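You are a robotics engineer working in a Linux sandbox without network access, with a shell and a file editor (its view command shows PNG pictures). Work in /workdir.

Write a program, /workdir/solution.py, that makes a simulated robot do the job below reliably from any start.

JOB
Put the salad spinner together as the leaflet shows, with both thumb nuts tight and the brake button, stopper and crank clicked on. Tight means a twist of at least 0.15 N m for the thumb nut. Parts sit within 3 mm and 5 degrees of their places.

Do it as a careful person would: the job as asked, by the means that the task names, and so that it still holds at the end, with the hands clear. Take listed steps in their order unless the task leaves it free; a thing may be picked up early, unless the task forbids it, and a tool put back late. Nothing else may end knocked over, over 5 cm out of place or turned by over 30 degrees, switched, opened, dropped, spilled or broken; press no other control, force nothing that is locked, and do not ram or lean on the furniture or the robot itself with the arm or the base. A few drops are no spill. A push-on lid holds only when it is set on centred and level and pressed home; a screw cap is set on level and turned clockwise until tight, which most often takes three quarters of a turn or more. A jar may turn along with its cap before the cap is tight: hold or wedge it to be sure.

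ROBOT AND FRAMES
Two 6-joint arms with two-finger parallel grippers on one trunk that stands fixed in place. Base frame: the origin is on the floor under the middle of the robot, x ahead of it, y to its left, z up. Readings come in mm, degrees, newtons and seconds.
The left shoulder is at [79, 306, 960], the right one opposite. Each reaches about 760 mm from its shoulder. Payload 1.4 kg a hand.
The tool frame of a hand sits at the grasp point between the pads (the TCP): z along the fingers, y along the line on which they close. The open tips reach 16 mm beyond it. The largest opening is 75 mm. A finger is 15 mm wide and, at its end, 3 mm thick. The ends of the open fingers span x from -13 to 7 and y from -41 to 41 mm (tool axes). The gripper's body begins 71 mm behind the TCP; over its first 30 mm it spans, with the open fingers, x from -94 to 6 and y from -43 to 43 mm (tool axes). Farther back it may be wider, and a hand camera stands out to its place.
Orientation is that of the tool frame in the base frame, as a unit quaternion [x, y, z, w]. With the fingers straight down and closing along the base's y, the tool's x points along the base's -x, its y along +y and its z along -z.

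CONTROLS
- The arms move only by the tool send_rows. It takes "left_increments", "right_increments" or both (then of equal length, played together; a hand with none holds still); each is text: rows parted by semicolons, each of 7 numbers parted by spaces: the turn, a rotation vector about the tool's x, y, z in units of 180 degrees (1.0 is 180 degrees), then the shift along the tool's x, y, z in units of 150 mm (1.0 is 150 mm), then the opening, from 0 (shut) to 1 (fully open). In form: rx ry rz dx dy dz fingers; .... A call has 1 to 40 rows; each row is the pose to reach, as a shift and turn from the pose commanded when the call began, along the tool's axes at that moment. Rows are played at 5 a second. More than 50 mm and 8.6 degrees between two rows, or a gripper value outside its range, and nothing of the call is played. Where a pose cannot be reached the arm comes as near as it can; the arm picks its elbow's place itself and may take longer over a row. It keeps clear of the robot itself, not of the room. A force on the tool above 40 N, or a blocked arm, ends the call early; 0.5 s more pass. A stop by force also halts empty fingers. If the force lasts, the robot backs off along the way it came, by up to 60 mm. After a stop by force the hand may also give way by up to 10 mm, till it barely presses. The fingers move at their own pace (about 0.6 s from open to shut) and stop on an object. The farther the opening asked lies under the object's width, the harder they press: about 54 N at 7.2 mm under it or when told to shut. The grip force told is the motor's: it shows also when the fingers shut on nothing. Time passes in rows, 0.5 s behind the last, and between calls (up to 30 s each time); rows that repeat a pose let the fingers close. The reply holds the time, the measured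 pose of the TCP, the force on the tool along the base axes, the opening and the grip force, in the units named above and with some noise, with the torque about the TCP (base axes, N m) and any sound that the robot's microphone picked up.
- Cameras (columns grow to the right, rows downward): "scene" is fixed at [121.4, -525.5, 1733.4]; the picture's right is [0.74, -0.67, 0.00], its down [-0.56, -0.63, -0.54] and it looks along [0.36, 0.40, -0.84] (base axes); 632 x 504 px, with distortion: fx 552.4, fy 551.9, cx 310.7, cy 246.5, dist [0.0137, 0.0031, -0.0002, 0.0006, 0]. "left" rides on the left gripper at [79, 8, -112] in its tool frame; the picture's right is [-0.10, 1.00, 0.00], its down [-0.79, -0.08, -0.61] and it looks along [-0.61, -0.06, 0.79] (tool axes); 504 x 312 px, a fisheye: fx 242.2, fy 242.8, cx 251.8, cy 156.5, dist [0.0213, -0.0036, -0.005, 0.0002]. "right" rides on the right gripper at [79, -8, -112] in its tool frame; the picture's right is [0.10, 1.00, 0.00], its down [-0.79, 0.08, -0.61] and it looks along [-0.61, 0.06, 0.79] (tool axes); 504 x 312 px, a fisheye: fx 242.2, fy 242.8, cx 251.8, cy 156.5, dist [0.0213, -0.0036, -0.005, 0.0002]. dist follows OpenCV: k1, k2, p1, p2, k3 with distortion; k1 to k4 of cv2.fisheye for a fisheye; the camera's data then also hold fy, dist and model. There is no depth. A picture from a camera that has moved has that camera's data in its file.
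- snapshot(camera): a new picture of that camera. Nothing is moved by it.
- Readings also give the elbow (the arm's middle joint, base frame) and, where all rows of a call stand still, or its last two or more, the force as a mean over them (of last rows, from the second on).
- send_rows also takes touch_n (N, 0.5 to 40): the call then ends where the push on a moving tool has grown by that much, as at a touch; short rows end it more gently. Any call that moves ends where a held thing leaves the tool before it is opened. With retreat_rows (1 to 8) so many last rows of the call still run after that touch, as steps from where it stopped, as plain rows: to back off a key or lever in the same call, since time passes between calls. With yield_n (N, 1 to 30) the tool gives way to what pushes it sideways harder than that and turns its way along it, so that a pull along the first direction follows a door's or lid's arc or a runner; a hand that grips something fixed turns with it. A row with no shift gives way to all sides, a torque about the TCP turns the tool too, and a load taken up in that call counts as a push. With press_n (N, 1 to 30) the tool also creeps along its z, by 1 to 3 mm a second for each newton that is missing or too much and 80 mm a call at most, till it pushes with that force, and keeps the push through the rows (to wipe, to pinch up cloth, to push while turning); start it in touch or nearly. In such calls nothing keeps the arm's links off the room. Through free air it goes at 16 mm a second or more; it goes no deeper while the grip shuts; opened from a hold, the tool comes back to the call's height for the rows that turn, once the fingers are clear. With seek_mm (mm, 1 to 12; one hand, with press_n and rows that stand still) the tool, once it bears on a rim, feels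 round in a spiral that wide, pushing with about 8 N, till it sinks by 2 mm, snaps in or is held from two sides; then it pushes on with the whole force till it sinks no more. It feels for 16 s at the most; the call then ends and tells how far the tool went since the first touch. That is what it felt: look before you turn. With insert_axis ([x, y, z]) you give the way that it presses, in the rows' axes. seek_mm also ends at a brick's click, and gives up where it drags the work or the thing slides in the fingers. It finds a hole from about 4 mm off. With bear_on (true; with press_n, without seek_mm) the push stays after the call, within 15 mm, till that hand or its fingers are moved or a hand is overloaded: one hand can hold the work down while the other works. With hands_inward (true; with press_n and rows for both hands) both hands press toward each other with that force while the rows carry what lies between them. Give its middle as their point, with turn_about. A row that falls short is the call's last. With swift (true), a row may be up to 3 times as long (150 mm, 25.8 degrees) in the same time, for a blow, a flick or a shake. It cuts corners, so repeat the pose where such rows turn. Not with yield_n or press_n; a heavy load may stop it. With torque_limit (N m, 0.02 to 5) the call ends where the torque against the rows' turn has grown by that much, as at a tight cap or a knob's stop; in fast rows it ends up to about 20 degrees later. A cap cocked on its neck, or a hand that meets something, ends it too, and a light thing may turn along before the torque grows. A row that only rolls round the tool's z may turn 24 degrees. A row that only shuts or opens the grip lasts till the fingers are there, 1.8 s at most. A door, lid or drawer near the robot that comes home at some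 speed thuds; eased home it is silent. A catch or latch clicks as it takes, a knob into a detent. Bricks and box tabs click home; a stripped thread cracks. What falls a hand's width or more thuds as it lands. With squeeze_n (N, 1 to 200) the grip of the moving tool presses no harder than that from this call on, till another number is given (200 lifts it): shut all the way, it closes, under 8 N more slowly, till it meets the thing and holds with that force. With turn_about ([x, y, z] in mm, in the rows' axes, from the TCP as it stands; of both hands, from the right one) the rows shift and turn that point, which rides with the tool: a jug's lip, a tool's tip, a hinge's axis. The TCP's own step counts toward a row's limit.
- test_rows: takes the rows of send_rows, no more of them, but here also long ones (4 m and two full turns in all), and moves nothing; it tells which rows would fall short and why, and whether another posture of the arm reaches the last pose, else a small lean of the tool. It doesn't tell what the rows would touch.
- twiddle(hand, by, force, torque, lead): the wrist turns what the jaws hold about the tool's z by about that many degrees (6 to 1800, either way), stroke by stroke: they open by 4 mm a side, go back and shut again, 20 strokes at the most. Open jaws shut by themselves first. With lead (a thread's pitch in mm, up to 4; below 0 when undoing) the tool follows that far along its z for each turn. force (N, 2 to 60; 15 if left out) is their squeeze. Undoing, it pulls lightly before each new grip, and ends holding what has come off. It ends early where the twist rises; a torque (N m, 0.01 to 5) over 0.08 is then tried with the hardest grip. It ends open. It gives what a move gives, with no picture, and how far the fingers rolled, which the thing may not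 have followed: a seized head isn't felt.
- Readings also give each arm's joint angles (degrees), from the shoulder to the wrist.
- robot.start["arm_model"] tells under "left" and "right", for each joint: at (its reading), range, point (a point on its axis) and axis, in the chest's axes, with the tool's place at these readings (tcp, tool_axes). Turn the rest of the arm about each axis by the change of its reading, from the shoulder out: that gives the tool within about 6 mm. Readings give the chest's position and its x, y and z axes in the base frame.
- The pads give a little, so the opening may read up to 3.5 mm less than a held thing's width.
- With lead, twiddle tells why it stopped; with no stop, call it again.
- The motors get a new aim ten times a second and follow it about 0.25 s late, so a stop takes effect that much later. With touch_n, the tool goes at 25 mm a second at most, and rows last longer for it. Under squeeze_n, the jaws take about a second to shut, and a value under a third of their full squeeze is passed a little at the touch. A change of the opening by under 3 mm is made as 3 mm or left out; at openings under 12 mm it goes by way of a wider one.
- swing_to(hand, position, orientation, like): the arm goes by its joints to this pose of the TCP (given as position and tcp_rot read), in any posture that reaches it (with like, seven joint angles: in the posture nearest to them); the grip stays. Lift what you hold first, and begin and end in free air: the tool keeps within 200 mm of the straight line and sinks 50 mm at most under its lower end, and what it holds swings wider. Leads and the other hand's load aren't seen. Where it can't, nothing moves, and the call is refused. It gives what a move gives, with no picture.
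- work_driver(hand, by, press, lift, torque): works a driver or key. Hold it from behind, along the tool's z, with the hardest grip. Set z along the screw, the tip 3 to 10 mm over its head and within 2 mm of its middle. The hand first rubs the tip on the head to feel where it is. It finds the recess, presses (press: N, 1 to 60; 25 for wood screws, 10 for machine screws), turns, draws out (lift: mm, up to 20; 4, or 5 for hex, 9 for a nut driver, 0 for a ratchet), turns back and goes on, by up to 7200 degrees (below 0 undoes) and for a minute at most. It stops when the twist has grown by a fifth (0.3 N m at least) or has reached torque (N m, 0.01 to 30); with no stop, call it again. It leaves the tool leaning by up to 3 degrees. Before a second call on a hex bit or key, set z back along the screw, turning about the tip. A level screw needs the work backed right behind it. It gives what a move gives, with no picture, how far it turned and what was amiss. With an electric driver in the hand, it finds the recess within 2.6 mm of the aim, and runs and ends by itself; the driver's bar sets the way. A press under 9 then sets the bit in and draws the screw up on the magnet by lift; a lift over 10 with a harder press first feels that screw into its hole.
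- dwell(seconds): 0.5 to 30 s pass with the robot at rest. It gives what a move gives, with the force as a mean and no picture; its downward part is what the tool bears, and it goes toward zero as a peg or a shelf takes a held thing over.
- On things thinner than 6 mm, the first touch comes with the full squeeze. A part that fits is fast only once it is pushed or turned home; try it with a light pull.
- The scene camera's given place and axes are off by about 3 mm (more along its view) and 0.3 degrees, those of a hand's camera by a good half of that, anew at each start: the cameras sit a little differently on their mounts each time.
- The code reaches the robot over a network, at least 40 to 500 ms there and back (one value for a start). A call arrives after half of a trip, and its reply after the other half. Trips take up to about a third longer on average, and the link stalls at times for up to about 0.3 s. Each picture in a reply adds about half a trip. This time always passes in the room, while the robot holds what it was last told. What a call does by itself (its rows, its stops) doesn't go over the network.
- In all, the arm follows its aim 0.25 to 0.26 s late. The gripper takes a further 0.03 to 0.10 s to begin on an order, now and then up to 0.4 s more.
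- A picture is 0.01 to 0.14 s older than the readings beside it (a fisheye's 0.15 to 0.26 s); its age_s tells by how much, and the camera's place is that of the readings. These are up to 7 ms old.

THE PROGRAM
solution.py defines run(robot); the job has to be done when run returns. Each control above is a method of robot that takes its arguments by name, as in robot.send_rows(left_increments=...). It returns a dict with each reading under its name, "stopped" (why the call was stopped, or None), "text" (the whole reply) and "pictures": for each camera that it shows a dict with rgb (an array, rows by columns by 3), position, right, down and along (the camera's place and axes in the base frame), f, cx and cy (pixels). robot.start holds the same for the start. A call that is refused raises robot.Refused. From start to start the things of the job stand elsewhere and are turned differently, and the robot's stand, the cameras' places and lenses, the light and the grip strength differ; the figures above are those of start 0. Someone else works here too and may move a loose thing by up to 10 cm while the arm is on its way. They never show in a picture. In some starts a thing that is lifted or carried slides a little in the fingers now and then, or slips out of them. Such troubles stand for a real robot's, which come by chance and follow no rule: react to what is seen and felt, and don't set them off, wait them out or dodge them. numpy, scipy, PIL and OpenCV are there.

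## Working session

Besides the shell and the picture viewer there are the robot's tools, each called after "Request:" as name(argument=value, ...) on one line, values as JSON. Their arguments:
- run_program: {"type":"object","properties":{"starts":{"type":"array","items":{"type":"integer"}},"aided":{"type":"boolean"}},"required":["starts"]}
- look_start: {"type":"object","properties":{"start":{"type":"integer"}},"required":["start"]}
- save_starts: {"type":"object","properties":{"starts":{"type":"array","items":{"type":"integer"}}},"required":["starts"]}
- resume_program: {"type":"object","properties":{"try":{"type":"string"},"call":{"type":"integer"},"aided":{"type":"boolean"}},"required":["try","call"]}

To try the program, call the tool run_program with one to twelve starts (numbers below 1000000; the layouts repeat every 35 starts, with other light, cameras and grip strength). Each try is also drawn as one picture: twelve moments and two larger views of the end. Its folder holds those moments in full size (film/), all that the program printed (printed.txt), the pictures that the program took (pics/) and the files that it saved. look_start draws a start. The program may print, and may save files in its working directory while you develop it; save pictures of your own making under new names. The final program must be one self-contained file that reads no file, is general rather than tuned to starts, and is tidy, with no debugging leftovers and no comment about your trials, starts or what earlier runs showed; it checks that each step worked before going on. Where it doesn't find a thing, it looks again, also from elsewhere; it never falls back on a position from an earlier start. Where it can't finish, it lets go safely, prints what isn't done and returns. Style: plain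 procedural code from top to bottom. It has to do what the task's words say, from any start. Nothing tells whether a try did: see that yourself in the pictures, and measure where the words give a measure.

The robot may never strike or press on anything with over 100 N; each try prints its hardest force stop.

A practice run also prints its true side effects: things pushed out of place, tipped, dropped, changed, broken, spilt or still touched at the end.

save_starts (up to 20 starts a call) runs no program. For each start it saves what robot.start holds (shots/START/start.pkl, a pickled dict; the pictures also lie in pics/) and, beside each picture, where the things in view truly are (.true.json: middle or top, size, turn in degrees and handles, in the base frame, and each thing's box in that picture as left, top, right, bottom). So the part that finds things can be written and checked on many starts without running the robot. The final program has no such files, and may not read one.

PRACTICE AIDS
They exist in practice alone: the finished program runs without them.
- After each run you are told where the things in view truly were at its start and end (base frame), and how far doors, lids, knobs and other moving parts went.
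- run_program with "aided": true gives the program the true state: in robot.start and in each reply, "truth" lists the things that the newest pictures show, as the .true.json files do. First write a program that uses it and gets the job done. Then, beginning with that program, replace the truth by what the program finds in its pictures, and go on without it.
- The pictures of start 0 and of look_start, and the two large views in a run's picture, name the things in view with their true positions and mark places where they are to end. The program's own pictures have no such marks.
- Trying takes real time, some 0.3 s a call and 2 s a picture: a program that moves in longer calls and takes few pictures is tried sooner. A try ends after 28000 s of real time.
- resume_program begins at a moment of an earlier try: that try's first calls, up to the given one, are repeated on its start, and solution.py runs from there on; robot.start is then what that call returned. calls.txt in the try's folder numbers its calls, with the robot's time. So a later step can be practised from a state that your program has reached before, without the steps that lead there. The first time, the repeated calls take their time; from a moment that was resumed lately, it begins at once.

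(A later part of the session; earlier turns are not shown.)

View /tmp/a.png

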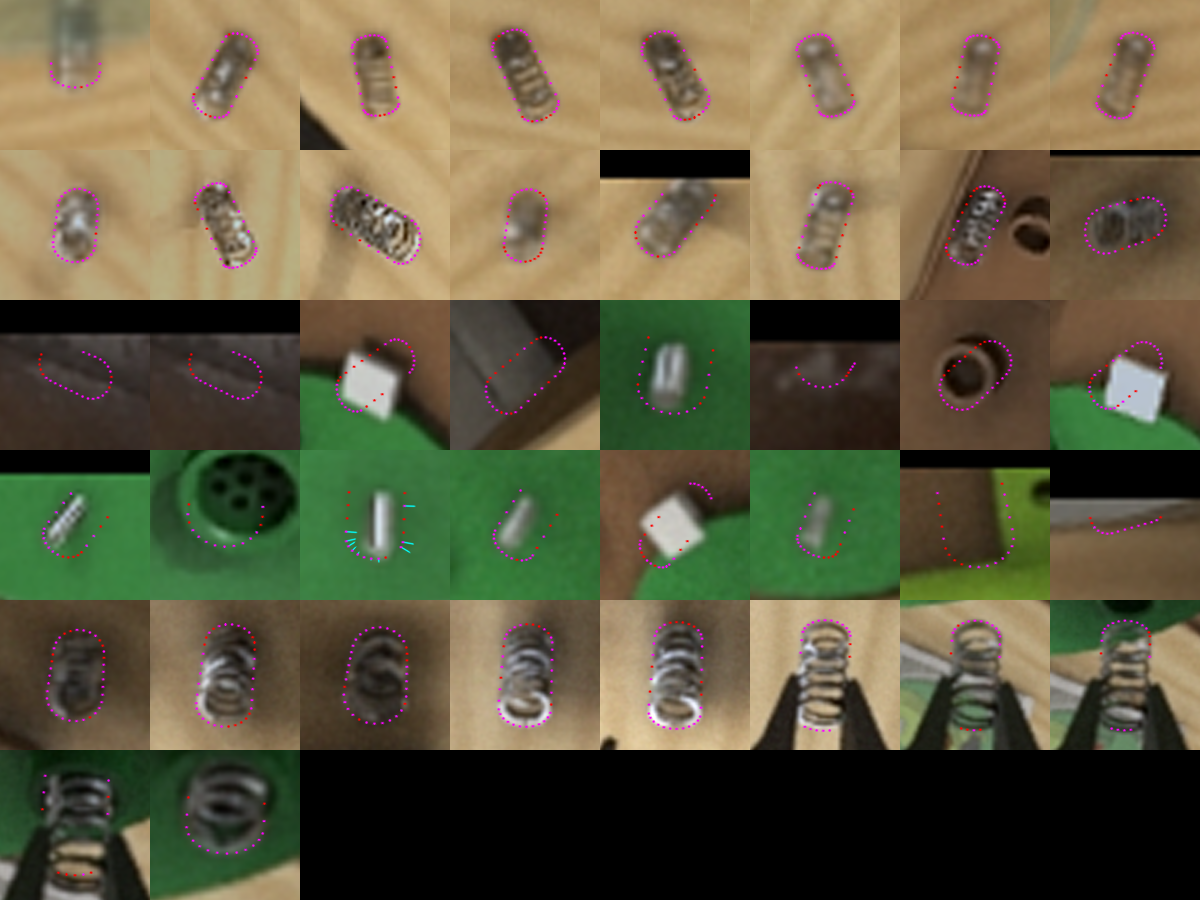

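```bash
cd /workdir/dev; ls; cat mk.sh; cat k.py c.py s.py
```

```text
allviews.pkl
ba.pkl
c.py
dbg.py
dry.py
ev.py
f.py
f_old.py
g.py
h.py
j1.py
k.py
kin0.py
lib.py
lidviews.pkl
m.py
m0.py
mk.sh
mont.py
p.py
pics.py
r1.py
r2.py
rec.py
rep.py
res.py
s.py
sol.py
st.py
survey.pkl
t1.py
t10.py
t11.py
t12.py
t13.py
t14.py
t15.py
t16.py
t17.py
t18.py
t19.py
t2.py
t20.py
t21.py
t22.py
t23.py
t24.py
t3.py
t4.py
t5.py
t6.py
t7.py
t8.py
t9.py
v.py
v17.pkl
x.py
x2.py
x3.py
#!/bin/bash
# usage: mk.sh files... ; concatenates dev sources into solution.py
cd /workdir/dev; cat k.py c.py s.py f.py p.py m.py v.py g.py h.py j*.py dbg.py "$@" > ../solution.py; python3 -m py_compile ../solution.py
import math

import cv2
import numpy as np
from scipy import ndimage
from scipy.spatial import ConvexHull
from scipy.spatial.transform import Rotation

# ---------------------------------------------------------------- poses

DOWN = np.diag([-1.0, 1.0, -1.0])
UP = np.array([0.0, 0.0, 1.0])


def rot(axis, degrees):
    c, s = math.cos(math.radians(degrees)), math.sin(math.radians(degrees))
    if axis == "x":
        return np.array([[1, 0, 0], [0, c, -s], [0, s, c]])
    if axis == "y":
        return np.array([[c, 0, s], [0, 1, 0], [-s, 0, c]])
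    return np.array([[c, -s, 0], [s, c, 0], [0, 0, 1]])


def pose(point=(0, 0, 0), axes=None):
    T = np.eye(4)
    T[:3, 3] = point
    if axes is not None:
        T[:3, :3] = axes
    return T


def inverse(T):
    return pose(-T[:3, :3].T @ T[:3, 3], T[:3, :3].T)


def apply(T, points):
    return np.asarray(points, float) @ T[:3, :3].T + T[:3, 3]


def turn_matrix(vector):
    return cv2.Rodrigues(np.radians(np.asarray(vector, float)))[0]


def turn_vector(axes):
    return Rotation.from_matrix(axes).as_rotvec(degrees=True)


def shifted(T, shift):
    return pose(T[:3, 3] + shift, T[:3, :3])


def nudged(T, step):
    """T shifted by step[:3] and turned about its own origin by step[3:], in its parent's axes."""
    return pose(T[:3, 3] + step[:3], turn_matrix(step[3:]) @ T[:3, :3])


def difference(A, B):
    """The step that nudges B to A."""
    return np.r_[A[:3, 3] - B[:3, 3], turn_vector(A[:3, :3] @ B[:3, :3].T)]


def wrap(degrees):
    return (degrees + 180.0) % 360.0 - 180.0


def bearing(vector):
    return math.degrees(math.atan2(vector[1], vector[0]))


def hand_axes(heading, tilt):
    """Fingers down, leaning by tilt toward heading, with the camera behind them."""
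    return rot("z", heading) @ rot("y", -tilt) @ DOWN


# ---------------------------------------------------------------- arm geometry

ARM_BASE = {"left": np.array([60.0, 300.0, 960.0]), "right": np.array([60.0, -300.0, 960.0])}
LINKS = np.array([[0, 0, 0], [20, 0, 0], [0, 0, 264], [245, 0, 60], [0, 0, -74], [0, 0, 0]], float)
JOINT_AXES = "zyyyxz"
TCP_IN_WRIST = pose([-44.0, 0.0, -166.3], DOWN)
JOINT_LOW = np.array([-148.0, -88.0, -88.0, -178.0, -88.0, -118.0])
JOINT_HIGH = np.array([148.0, 118.0, 85.0, -2.0, 88.0, 118.0])


def joints_of(reply, hand):
    """The six joint readings, counted about the base's axes from the arm's square posture."""
    a = reply[hand + "_joint angles"]
    side = 1.0 if hand == "right" else -1.0
    return np.array([side * a[0], a[1], a[3] - 90.0, a[4] - 90.0, side * (90.0 - a[5]), -side * a[6]])


def chain(hand, q):
    """The TCP's pose, and a point on each joint's axis with that axis."""
    point, axes, points, spins = ARM_BASE[hand], np.eye(3), [], []
    for link, name, angle in zip(LINKS, JOINT_AXES, q):
        point = point + axes @ link
        points.append(point)
        spins.append(axes[:, "xyz".index(name)])
        axes = axes @ rot(name, angle)
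    return pose(point, axes) @ TCP_IN_WRIST, np.array(points), np.array(spins)


def forward(hand, q):
    return chain(hand, q)[0]


def jacobian(hand, q):
    """Shift (mm) and turn (degrees) of the TCP for one degree of each joint."""
    T, points, spins = chain(hand, q)
    return np.vstack([np.radians(np.cross(spins, T[:3, 3] - points)).T, spins.T])


def solve_joints(hand, T):
    """The elbow-up joint angles for a pose of the TCP, or None beyond the arm's length."""
    wrist = T @ inverse(TCP_IN_WRIST)
    w = wrist[:3, 3] - ARM_BASE[hand]
    swing = bearing(w)
    m = rot("z", -swing) @ wrist[:3, :3]
    pitch = math.atan2(m[0, 2], m[2, 2])
    side = -math.asin(max(-1.0, min(1.0, m[1, 2])))
    roll = math.atan2(m[1, 0], m[1, 1])
    out = math.hypot(w[0], w[1]) - 20.0 + 74.0 * math.sin(pitch)
    up = w[2] + 74.0 * math.cos(pitch)
    upper, fore, span = 264.0, math.hypot(245.0, 60.0), math.hypot(out, up)
    if not upper - fore + 30.0 < span < upper + fore:
        return None
    bend = math.acos((span ** 2 - upper ** 2 - fore ** 2) / (2 * upper * fore))
    shoulder = math.atan2(out, up) - math.atan2(fore * math.sin(bend), upper + fore * math.cos(bend))
    elbow = bend - math.atan2(245.0, 60.0)
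    return np.r_[swing, np.degrees([shoulder, elbow, pitch - shoulder - elbow, side, roll])]


# ---------------------------------------------------------------- cameras

def camera_pose(picture):
    axes = np.column_stack([picture["right"], picture["down"], picture["along"]]).astype(float)
    u, _, vt = np.linalg.svd(axes)
    return pose(picture["position"], u @ vt)


def lens_curve(picture, angle):
    k, a2 = picture["dist"], angle * angle
    return angle * (1 + a2 * (k[0] + a2 * (k[1] + a2 * (k[2] + a2 * k[3]))))


def project(picture, points):
    """Pixels of points given in a hand camera's axes."""
    points = np.asarray(points, float)
    side = np.maximum(np.hypot(points[..., 0], points[..., 1]), 1e-9)
    scale = lens_curve(picture, np.minimum(np.arctan2(side, points[..., 2]), 1.5)) / side
    return np.stack([picture["cx"] + picture["f"] * scale * points[..., 0],
                     picture["cy"] + picture["fy"] * scale * points[..., 1]], -1)


def sight_lines(picture, pixels):
    """Unit directions of pixels, in a hand camera's axes."""
    pixels = np.asarray(pixels, float)
    x, y = (pixels[..., 0] - picture["cx"]) / picture["f"], (pixels[..., 1] - picture["cy"]) / picture["fy"]
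    radius = np.maximum(np.hypot(x, y), 1e-9)
    table = np.linspace(0, 1.5, 300)
    angle = np.interp(radius, lens_curve(picture, table), table)
    return np.stack([np.sin(angle) * x / radius, np.sin(angle) * y / radius, np.cos(angle)], -1)


# ---------------------------------------------------------------- solid models

def circle(radius, x=0.0, y=0.0):
    angles = np.linspace(0, 2 * math.pi, 24 if radius < 8 else 36 if radius < 30 else 96, endpoint=False)
    return np.column_stack([x + radius * np.cos(angles), y + radius * np.sin(angles)])


def rounded_box(x0, x1, y0, y1, near=0.0, far=None):
    """A rectangle's outline, with the corners at x0 rounded by near and those at x1 by far."""
    far = near if far is None else far
    points = []
    for k, (x, y, radius) in enumerate([(x1, y1, far), (x0, y1, near), (x0, y0, near), (x1, y0, far)]):
        middle = np.array([x - radius * (1 if k in (0, 3) else -1), y - radius * (1 if k < 2 else -1)])
        for angle in np.radians(90 * k + np.linspace(0, 90, 7 if radius else 1)):
            points.append(middle + radius * np.array([math.cos(angle), math.sin(angle)]))
    return np.array(points)


def solid(colour, outline, bottom, top, upper_outline=None, edges="so"):
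    """An upright convex solid.

    Edges to fit: s its silhouette, o the rim of its top, m a mere mark at its top; k if they are key to the thing's turn.
    """
    upper_outline = outline if upper_outline is None else upper_outline
    n = len(outline)
    low, high = np.c_[outline, np.full(n, bottom)], np.c_[upper_outline, np.full(n, top)]
    normals = np.vstack([np.cross(np.roll(low, -1, 0) - low, high - low), UP, -UP])
    normals /= np.linalg.norm(normals, axis=1, keepdims=True)
    offsets = np.r_[np.sum(normals[:n] * low, 1), top, -bottom]
    index = np.arange(n)
    starts, ends = np.vstack([high, low, low]), np.vstack([np.roll(high, -1, 0), np.roll(low, -1, 0), high])
    faces = np.vstack([np.c_[index, np.full(n, n)], np.c_[index, np.full(n, n + 1)], np.c_[index, np.roll(index, 1)]])
    counts = np.maximum(1, np.round(np.linalg.norm(ends - starts, axis=1) / 4.0)).astype(int)
    edge = np.repeat(np.arange(3 * n), counts)
    share = np.concatenate([(np.arange(count) + 0.5) / count for count in counts])
    return {"colour": colour, "edges": edges, "normals": normals, "offsets": offsets,
            "corners": np.vstack([low, high]), "middle": high.mean(0) - UP * min(1.0, (top - bottom) / 2),
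            "points": starts[edge] + (ends - starts)[edge] * share[:, None], "along": (ends - starts)[edge],
            "faces": faces[edge], "on_rim": edge < n}


def screen(corners):
    """A convex piece of the gripper, which only hides things."""
    planes = ConvexHull(corners).equations
    return {"colour": "hand", "edges": "", "normals": planes[:, :3], "offsets": -planes[:, 3],
            "corners": np.array(corners, float)}


def finger_solids(side):
    tip = [(x, y, z) for x, y, z in [(7, -1, 18), (7, 3.5, 18), (-4, -1, 18), (-4, 3.5, 18),
                                     (9, -1, -4), (9, 7.5, -4), (-24, -1, -4), (-24, 5, -4)]]
    root = tip[4:] + [(10, 25, -53), (10, 25, -70), (10, -1, -70), (-94, -1, -70), (-94, 12, -70), (-50, -1, -28)]
    return [screen([(x, side * y, z) for x, y, z in piece]) for piece in (tip, root)]


FINGERS = {side: finger_solids(side) for side in (-1, 1)}
PALM = [screen([(x, y, z) for x in (-94, 10) for y in (-62, 62) for z in (-150, -63)])]


def first_hits(scene, lines):
    """For sight lines from the camera: the depth of the first solid met, its colour and its number."""
    depth, number = np.full(len(lines), np.inf), np.full(len(lines), -1)
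    colours = []
    for solids, T in scene:
        eye, local = inverse(T)[:3, 3], lines @ T[:3, :3]
        for piece in solids:
            colours.append(piece["colour"])
            if "m" in piece["edges"]:
                continue
            middle = piece["corners"].mean(0)
            reach = np.sum((piece["corners"] - middle) ** 2, 1).max()
            near = np.flatnonzero(np.sum((middle - eye) ** 2) - (local @ (middle - eye)) ** 2 < reach)
            slope = local[near] @ piece["normals"].T
            slope[slope == 0] = 1e-12
            crossing = (piece["offsets"] - piece["normals"] @ eye) / slope
            enter = np.where(slope < 0, crossing, 0).max(1, initial=0)
            leave = np.where(slope > 0, crossing, np.inf).min(1, initial=np.inf)
            hit = (enter < leave) & (enter < depth[near])
            depth[near[hit]], number[near[hit]] = enter[hit], len(colours) - 1
    return depth, np.array(colours + [""])[number], number


def visible_edges(picture, solids, T, others):
    """Sample points on the edges of a model that the camera sees; T and the others' poses are in its axes."""
    eye = inverse(T)[:3, 3]
    found = {"point": [], "out": [], "crease": [], "colour": [], "source": []}
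    for k, piece in enumerate(solids):
        if not piece["edges"]:
            continue
        facing = (piece["normals"] @ eye > piece["offsets"])[piece["faces"]]
        silhouette = (facing[:, 0] != facing[:, 1]) & ("s" in piece["edges"])
        crease = piece["on_rim"] & facing[:, 1] & (("m" in piece["edges"]) | (facing[:, 0] & ("o" in piece["edges"])))
        chosen = np.flatnonzero(silhouette | crease)
        out = np.cross(piece["points"][chosen] - eye, piece["along"][chosen])
        middle = np.where(crease[chosen, None], piece["points"][piece["on_rim"]].mean(0), piece["middle"])
        out *= np.sign(np.sum(out * (piece["points"][chosen] - middle), 1))[:, None]
        found["point"].append(piece["points"][chosen])
        found["out"].append(out / np.maximum(np.linalg.norm(out, axis=1, keepdims=True), 1e-9))
        found["crease"].append(crease[chosen])
        found["colour"].append(np.full(len(chosen), piece["colour"], dtype="U8"))
        found["source"].append(np.c_[np.full(len(chosen), k), chosen])
    found = {key: np.concatenate(value) for key, value in found.items()}
    seen = apply(T, found["point"])
    distance = np.linalg.norm(seen, axis=1)
    pixel = project(picture, seen)
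    normal = project(picture, seen + 0.2 * found["out"] @ T[:3, :3].T) - pixel
    normal /= np.maximum(np.linalg.norm(normal, axis=1, keepdims=True), 1e-9)
    probes = np.concatenate([pixel + step * normal for step in (-2.0, -0.5, 0.5, 2.5)])
    depth, colour, number = (a.reshape(4, -1) for a in first_hits([(solids, T)] + others, sight_lines(picture, probes)))
    height, width = picture["rgb"].shape[:2]
    good = np.all((pixel > 3) & (pixel < (width - 4, height - 4)), 1) & (seen[:, 2] > 0.46 * distance)
    good &= (depth[2] > distance - 3) & ~np.any((colour == "hand") & (depth < distance + 12), 0)
    good &= found["crease"] | ((colour[1] == found["colour"]) & (colour[2] != found["colour"]) & (colour[3] != found["colour"]))
    good &= ~found["crease"] | ((depth[0] > distance - 6) & (depth[3] > distance - 6))
    found.update(pixel=pixel, normal=normal, behind=colour[3])
    return {key: value[good] for key, value in found.items()}
```

```bash
cd /workdir/dev; cat f.py p.py
```

```text
# ---------------------------------------------------------------- colours and edges

# Each colour is a stretch in the plane of log(red / green) and log(blue / green), from glossy to deep.
COLOURS = {
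    "green": ((-0.36, -0.34), (-1.3, -1.2)), "lime": ((-0.16, -0.6), (-0.3, -1.7)),
    "yellow": ((0.1, -0.72), (0.2, -1.9)), "orange": ((0.42, -0.76), (0.65, -1.6)),
    "red": ((0.75, -0.12), (1.7, -0.5)), "blue": ((-0.2, 0.25), (-1.0, 0.8)),
    "white": ((0.0, 0.0), (0.01, -0.04)), "black": ((0.0, 0.02), (0.05, -0.03)), "steel": ((0.0, 0.0), (0.01, -0.04)),
}


def balanced(rgb):
    """The picture with the gripper's grey made neutral and the bright areas brought to one level."""
    image = rgb.astype(np.float32)
    grey = image[272:304, 190:320].mean((0, 1)) + 20.0
    image *= grey.mean() / grey
    return image * (180.0 / max(60.0, float(np.percentile(image[:240, 30:474].max(2), 85))))


def likeness(colour, rgb):
    """From 0 to 1: how much balanced pixels look like the colour."""
    logs = np.log(np.maximum(rgb, 0) + 8.0)
    start, end = np.array(COLOURS[colour])
    offset, way = np.stack([logs[..., 0] - logs[..., 1], logs[..., 2] - logs[..., 1]], -1) - start, end - start
    offset -= np.clip(offset @ way / (way @ way), 0, 1)[..., None] * way
    match = np.exp(-np.sum(offset ** 2, -1) / (2 * (0.2 if colour == "red" else 0.11) ** 2))
    if colour == "white":
        match *= np.clip((rgb.max(-1) - 55.0) / 35.0, 0, 1)
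    if colour == "black":
        match = np.maximum(match * np.clip((115.0 - rgb.max(-1)) / 35.0, 0, 1), np.clip((38.0 - rgb.max(-1)) / 12.0, 0, 1))
    return match


def grey_specks(image):
    """From 0 to 1: how much greyer a small spot is than the coloured ground around it."""
    logs = np.log(cv2.GaussianBlur(image, (0, 0), 0.6) + 8.0)
    tint = logs[..., ::2] - logs[..., 1:2]
    ground = np.dstack([cv2.medianBlur(np.clip(128 + 80 * tint[..., k], 0, 255).astype(np.uint8), 41) for k in (0, 1)]) / 80.0 - 1.6
    depth = np.maximum(np.linalg.norm(ground, axis=2), 1e-3)
    loss = (depth - np.sum(tint * ground, 2) / depth) / np.maximum(depth, 0.3)
    return cv2.morphologyEx(np.clip(2.5 * loss, 0, 1), cv2.MORPH_CLOSE, cv2.getStructuringElement(cv2.MORPH_ELLIPSE, (7, 7)))


def sample(image, pixels):
    pixels = pixels.astype(np.float32)
    return cv2.remap(image, pixels[..., 0], pixels[..., 1], cv2.INTER_CUBIC, borderMode=cv2.BORDER_REPLICATE)


def find_edges(image, edges, reach):
    """How far along its normal the picture's edge lies from each model edge point, and a weight for it."""
    steps = np.arange(-reach - 3.0, reach + 3.25, 0.5)
    profile = sample(image, edges["pixel"][:, None] + steps[:, None] * edges["normal"][:, None])
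    slope = np.linalg.norm(profile[:, 7:-5] - profile[:, 5:-7], axis=2)
    before, after = (np.linalg.norm(profile[:, a:len(steps) - 12 + a] - profile[:, a - 2:len(steps) - 14 + a], axis=2) for a in (6, 8))
    steps = steps[6:-6]
    trust = np.ones_like(slope)
    for colour in set(edges["colour"][~edges["crease"]]):
        rows = (edges["colour"] == colour) & ~edges["crease"]
        match = likeness(colour, profile[rows])
        level = profile[rows].max(2)
        darker = np.clip(3.5 - 5 * level[:, 9:-3] / (level[:, 3:-9] + 1), 0, 1) * (colour == "green")
        outside = np.minimum(match[:, 11:-1], match[:, 9:-3]) * (1 - darker)
        trust[rows] = np.clip(np.maximum(match[:, 1:-11], match[:, 3:-9]) - outside, 0, 1)
    trust[edges["crease"]] = np.abs(steps) <= (2.0 if reach <= 3 else -1.0)
    score = np.minimum(slope, 30.0) * trust * (slope >= before) * (slope > after) * (1 - 0.4 * np.abs(steps) / reach)
    rows, best = np.arange(len(score)), score.argmax(1)
    peak, low, high = slope[rows, best], before[rows, best], after[rows, best]
    offset = steps[best] + 0.25 * (high - low) / np.maximum(2 * peak - low - high, 1e-6)
    weight = np.clip((peak - 4.0) / 10.0, 0, 1) * np.clip(2 * trust[rows, best] - 0.4, 0, 1) * (score[rows, best] > 0)
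    return np.where(weight > 0, offset, 0.0), weight


def find_wire(image, edges, reach):
    """The same for a coil: its whole outline is shifted to where thin detail gives way to plain ground."""
    logs = np.clip(80 * np.log(image / 20.0 + 1), 0, 255)
    detail = np.minimum(np.linalg.norm(logs - cv2.medianBlur(logs.astype(np.uint8), 11), axis=2), 25.0)
    steps = np.arange(-reach, reach + 0.1, reach / 8)
    shifts = np.array([(x, y) for x in steps for y in steps])
    inner, outer = (sample(detail, shifts[:, None] + edges["pixel"] + step * edges["normal"]) for step in (-1.0, 1.5))
    best = (inner - outer).mean(1).argmax()
    return edges["normal"] @ shifts[best], np.clip((inner[best] - 1.5 * outer[best]) / 10.0, 0, 1)


def fit(view, solids, place, spread, reaches, others):
    """Fits a model to the picture's edges.

    place(x) gives its pose in the camera's axes, and spread how far each x may lie from zero.
    Returns x, its covariance, from 0 to 1 how much of the model's edges was found, and which of its key edges were.
    """
    picture, spread = view["picture"], np.asarray(spread, float)
    x = np.zeros(len(spread))
    for reach in reaches:
        edges = visible_edges(picture, solids, place(x), others + view["hand"])
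        if len(edges["pixel"]) < 8:
            return x, np.diag(spread ** 2), 0.0, np.zeros(0)
        offset, weights = (find_wire if solids[0]["colour"] == "wire" else find_edges)(view["image"], edges, reach)
        target = edges["pixel"] + offset[:, None] * edges["normal"]

        def misfit(x):
            return np.sum((project(picture, apply(place(x), edges["point"])) - target) * edges["normal"], 1)

        error = misfit(x)
        slopes = np.column_stack([(misfit(x + 0.01 * unit) - error) / 0.01 for unit in np.eye(len(x))])
        step = np.zeros(len(x))
        for scale in (0.6, 0.35, 0.25, 0.25):
            trust = weights / (1 + ((error + slopes @ step) / (scale * reach)) ** 2) ** 2 / (0.3 * reach) ** 2
            information = slopes.T @ (slopes * trust[:, None]) + np.diag(spread ** -2)
            step = -np.linalg.solve(information, slopes.T @ (trust * error) + x / spread ** 2)
        x = x + step
    agree = (np.abs(misfit(x)) < 1.0) & (weights > 0.2)
    share = np.minimum(1.0, 20.0 / np.maximum(np.bincount(edges["source"][:, 0]), 1))[edges["source"][:, 0]]
    view["matches"] = [(edges, target, weights)]  #D
    key = np.array(["k" in piece["edges"] for piece in solids])[edges["source"][:, 0]]
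    return x, np.linalg.inv(information), float(share @ agree / (share.sum() + 2)), agree[key]


# ---------------------------------------------------------------- the parts

TABLE, TRAY, PEG = 740.0, 744.0, 750.0
WELL, PORT, DRIVE, IDLER, STUDS = (-54.0, 0.0), (36.0, -56.1), (54.0, 0.0), (22.0, 0.0), ((-12.0, 46.0), (-12.0, -46.0))


def mark(radius, height, x=0.0, y=0.0):
    return solid("mark", circle(radius, x, y), height - 1, height, edges="m")


def part(solids, colour, seed, area, levels, marker=None, bulk=None):
    """A model. It is sought as a patch of colour of about that area around seed; marker shows how it is turned."""
    bulk = [piece for piece in solids if piece["edges"] != "m"] if bulk is None else bulk
    return {"solids": solids, "colour": colour, "seed": np.array(seed, float), "area": area, "levels": levels,
            "marker": marker, "bulk": bulk}


FORK = [solid("green", rounded_box(-16.7, 16.7, -98.3, -85.5), 80.8, 90, edges="sk"),
        solid("green", rounded_box(9.4, 16.5, -98.5, -89.2), 90, 101, rounded_box(13, 16.6, -98.5, -89.2), "sk"),
        solid("green", rounded_box(-16.5, -9.4, -98.5, -89.2), 90, 101, rounded_box(-16.6, -13, -98.5, -89.2), "sk")]
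BASKET_WALL = solid("white", circle(58.4), 0, 67, circle(72.4), "s")
PARTS = {
    "bowl": part([solid("green", circle(10.65), 5.8, 10, edges="s"), solid("green", circle(4), 10, 18, edges="s"),
                  mark(56.1, 1.1), mark(64.1, 1.9), mark(85.6, 90.7)] + FORK,
                 "green", (0, 0, 10), 360, [TABLE], ("green", [(x, -92, 88) for x in (-13, -5, 5, 13)]),
                 [solid("hand", circle(70), 0, 91, circle(87), "")] + FORK),
    "basket": part([BASKET_WALL], "white", (0, 0, 36), 11000, [TRAY, TABLE],
                   bulk=[BASKET_WALL, solid("white", circle(11), 60, 95, edges="")]),
    "lid": part([solid("green", circle(87.6), -0.3, 0, edges="s"),
                 solid("white", rounded_box(-9.9, 9.9, -100.1, -83.2), -3.2, 1.1, edges="s"),
                 solid("green", circle(10.8, *WELL), 0, 17.1, edges="o"), mark(6.85, 17.1, *WELL),
                 solid("green", circle(11.35, *PORT), 0, 7.4, edges="o"), mark(8.3, 7.4, *PORT), mark(5, 0)]
                + [solid("steel", circle(2.7, *stud), 0, 15.2, edges="s") for stud in STUDS]
                + [solid("steel", circle(1.9, *pin), 0, 9.9, edges="s") for pin in (DRIVE, IDLER)],
                "green", (0, 0, 0), 17000, [TRAY + 10.4, TABLE + 10.4],
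                ("white", [(x, y, 1) for x in (-5, 0, 5) for y in (-96, -90)])),
    "drive gear": part([solid("white", circle(22.2), 0.3, 10), solid("white", circle(4.1), 10, 31.7, edges="s")],
                       "white", (0, 0, 8), 1500, [PEG, TRAY, TABLE]),
    "idler gear": part([solid("blue", circle(10.05), 0.1, 9.9), mark(2.88, 9.9)], "blue", (0, 0, 5), 340, [PEG, TRAY, TABLE]),
    "pinion": part([solid("yellow", circle(12.0), 0.3, 10), mark(4.1, 10)], "yellow", (0, 0, 5), 470, [PEG, TRAY, TABLE]),
    "cover": part([solid("lime", rounded_box(-25.8, 79.8, -27.8, 27.8, 5.8, 17.4), 1, 17.5, edges="s"),
                   solid("lime", rounded_box(-21.9, -2.1, -56, 56), 1, 4.8, edges="s"), mark(4.87, 17.5, *DRIVE)]
                  + [mark(3.3, 4.8, *stud) for stud in STUDS],
                  "lime", (22, 0, 11), 6300, [TRAY, TABLE],
                  ("lime", [(72, 0, 17), (66, 20, 17), (66, -20, 17), (-6, 50, 5), (-18, 50, 5), (-6, -50, 5), (-18, -50, 5)])),
    "first nut": part([solid("black", circle(12.15), 17.8, 27.7, edges="s"), solid("black", circle(7.15), 1.3, 17.8, edges="s")],
                      "black", (0, 0, 19), 600, [TRAY, TABLE]),
    "spring": part([solid("wire", circle(6.5), 0, 26, edges="s")], "wire", (0, 0, 13), 300, [TABLE, TRAY]),
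    "button": part([solid("red", circle(14.05), 0.8, 21.2)], "red", (0, 0, 11), 850, [TRAY, TABLE]),
    "stopper": part([solid("orange", circle(10.7), 8, 19.9, edges="s")], "orange", (0, 0, 14), 440, [TRAY, TABLE]),
    "crank": part([solid("white", circle(26.2), 1.2, 12), solid("lime", circle(6.2, 18, 0), 13.4, 34.9, edges="s")],
                  "white", (0, 0, 8), 1800, [TRAY, TABLE], ("lime", [(18, 0, 18), (18, 0, 25), (18, 0, 32)])),
}
PARTS["lid"]["bulk"][0] = solid("green", circle(87.6), -11, -4, edges="")
PARTS["second nut"] = PARTS["first nut"]
LARGE = ("bowl", "basket", "lid", "cover")

# Where each thing at rest was last seen, by name.
THINGS = {}
```

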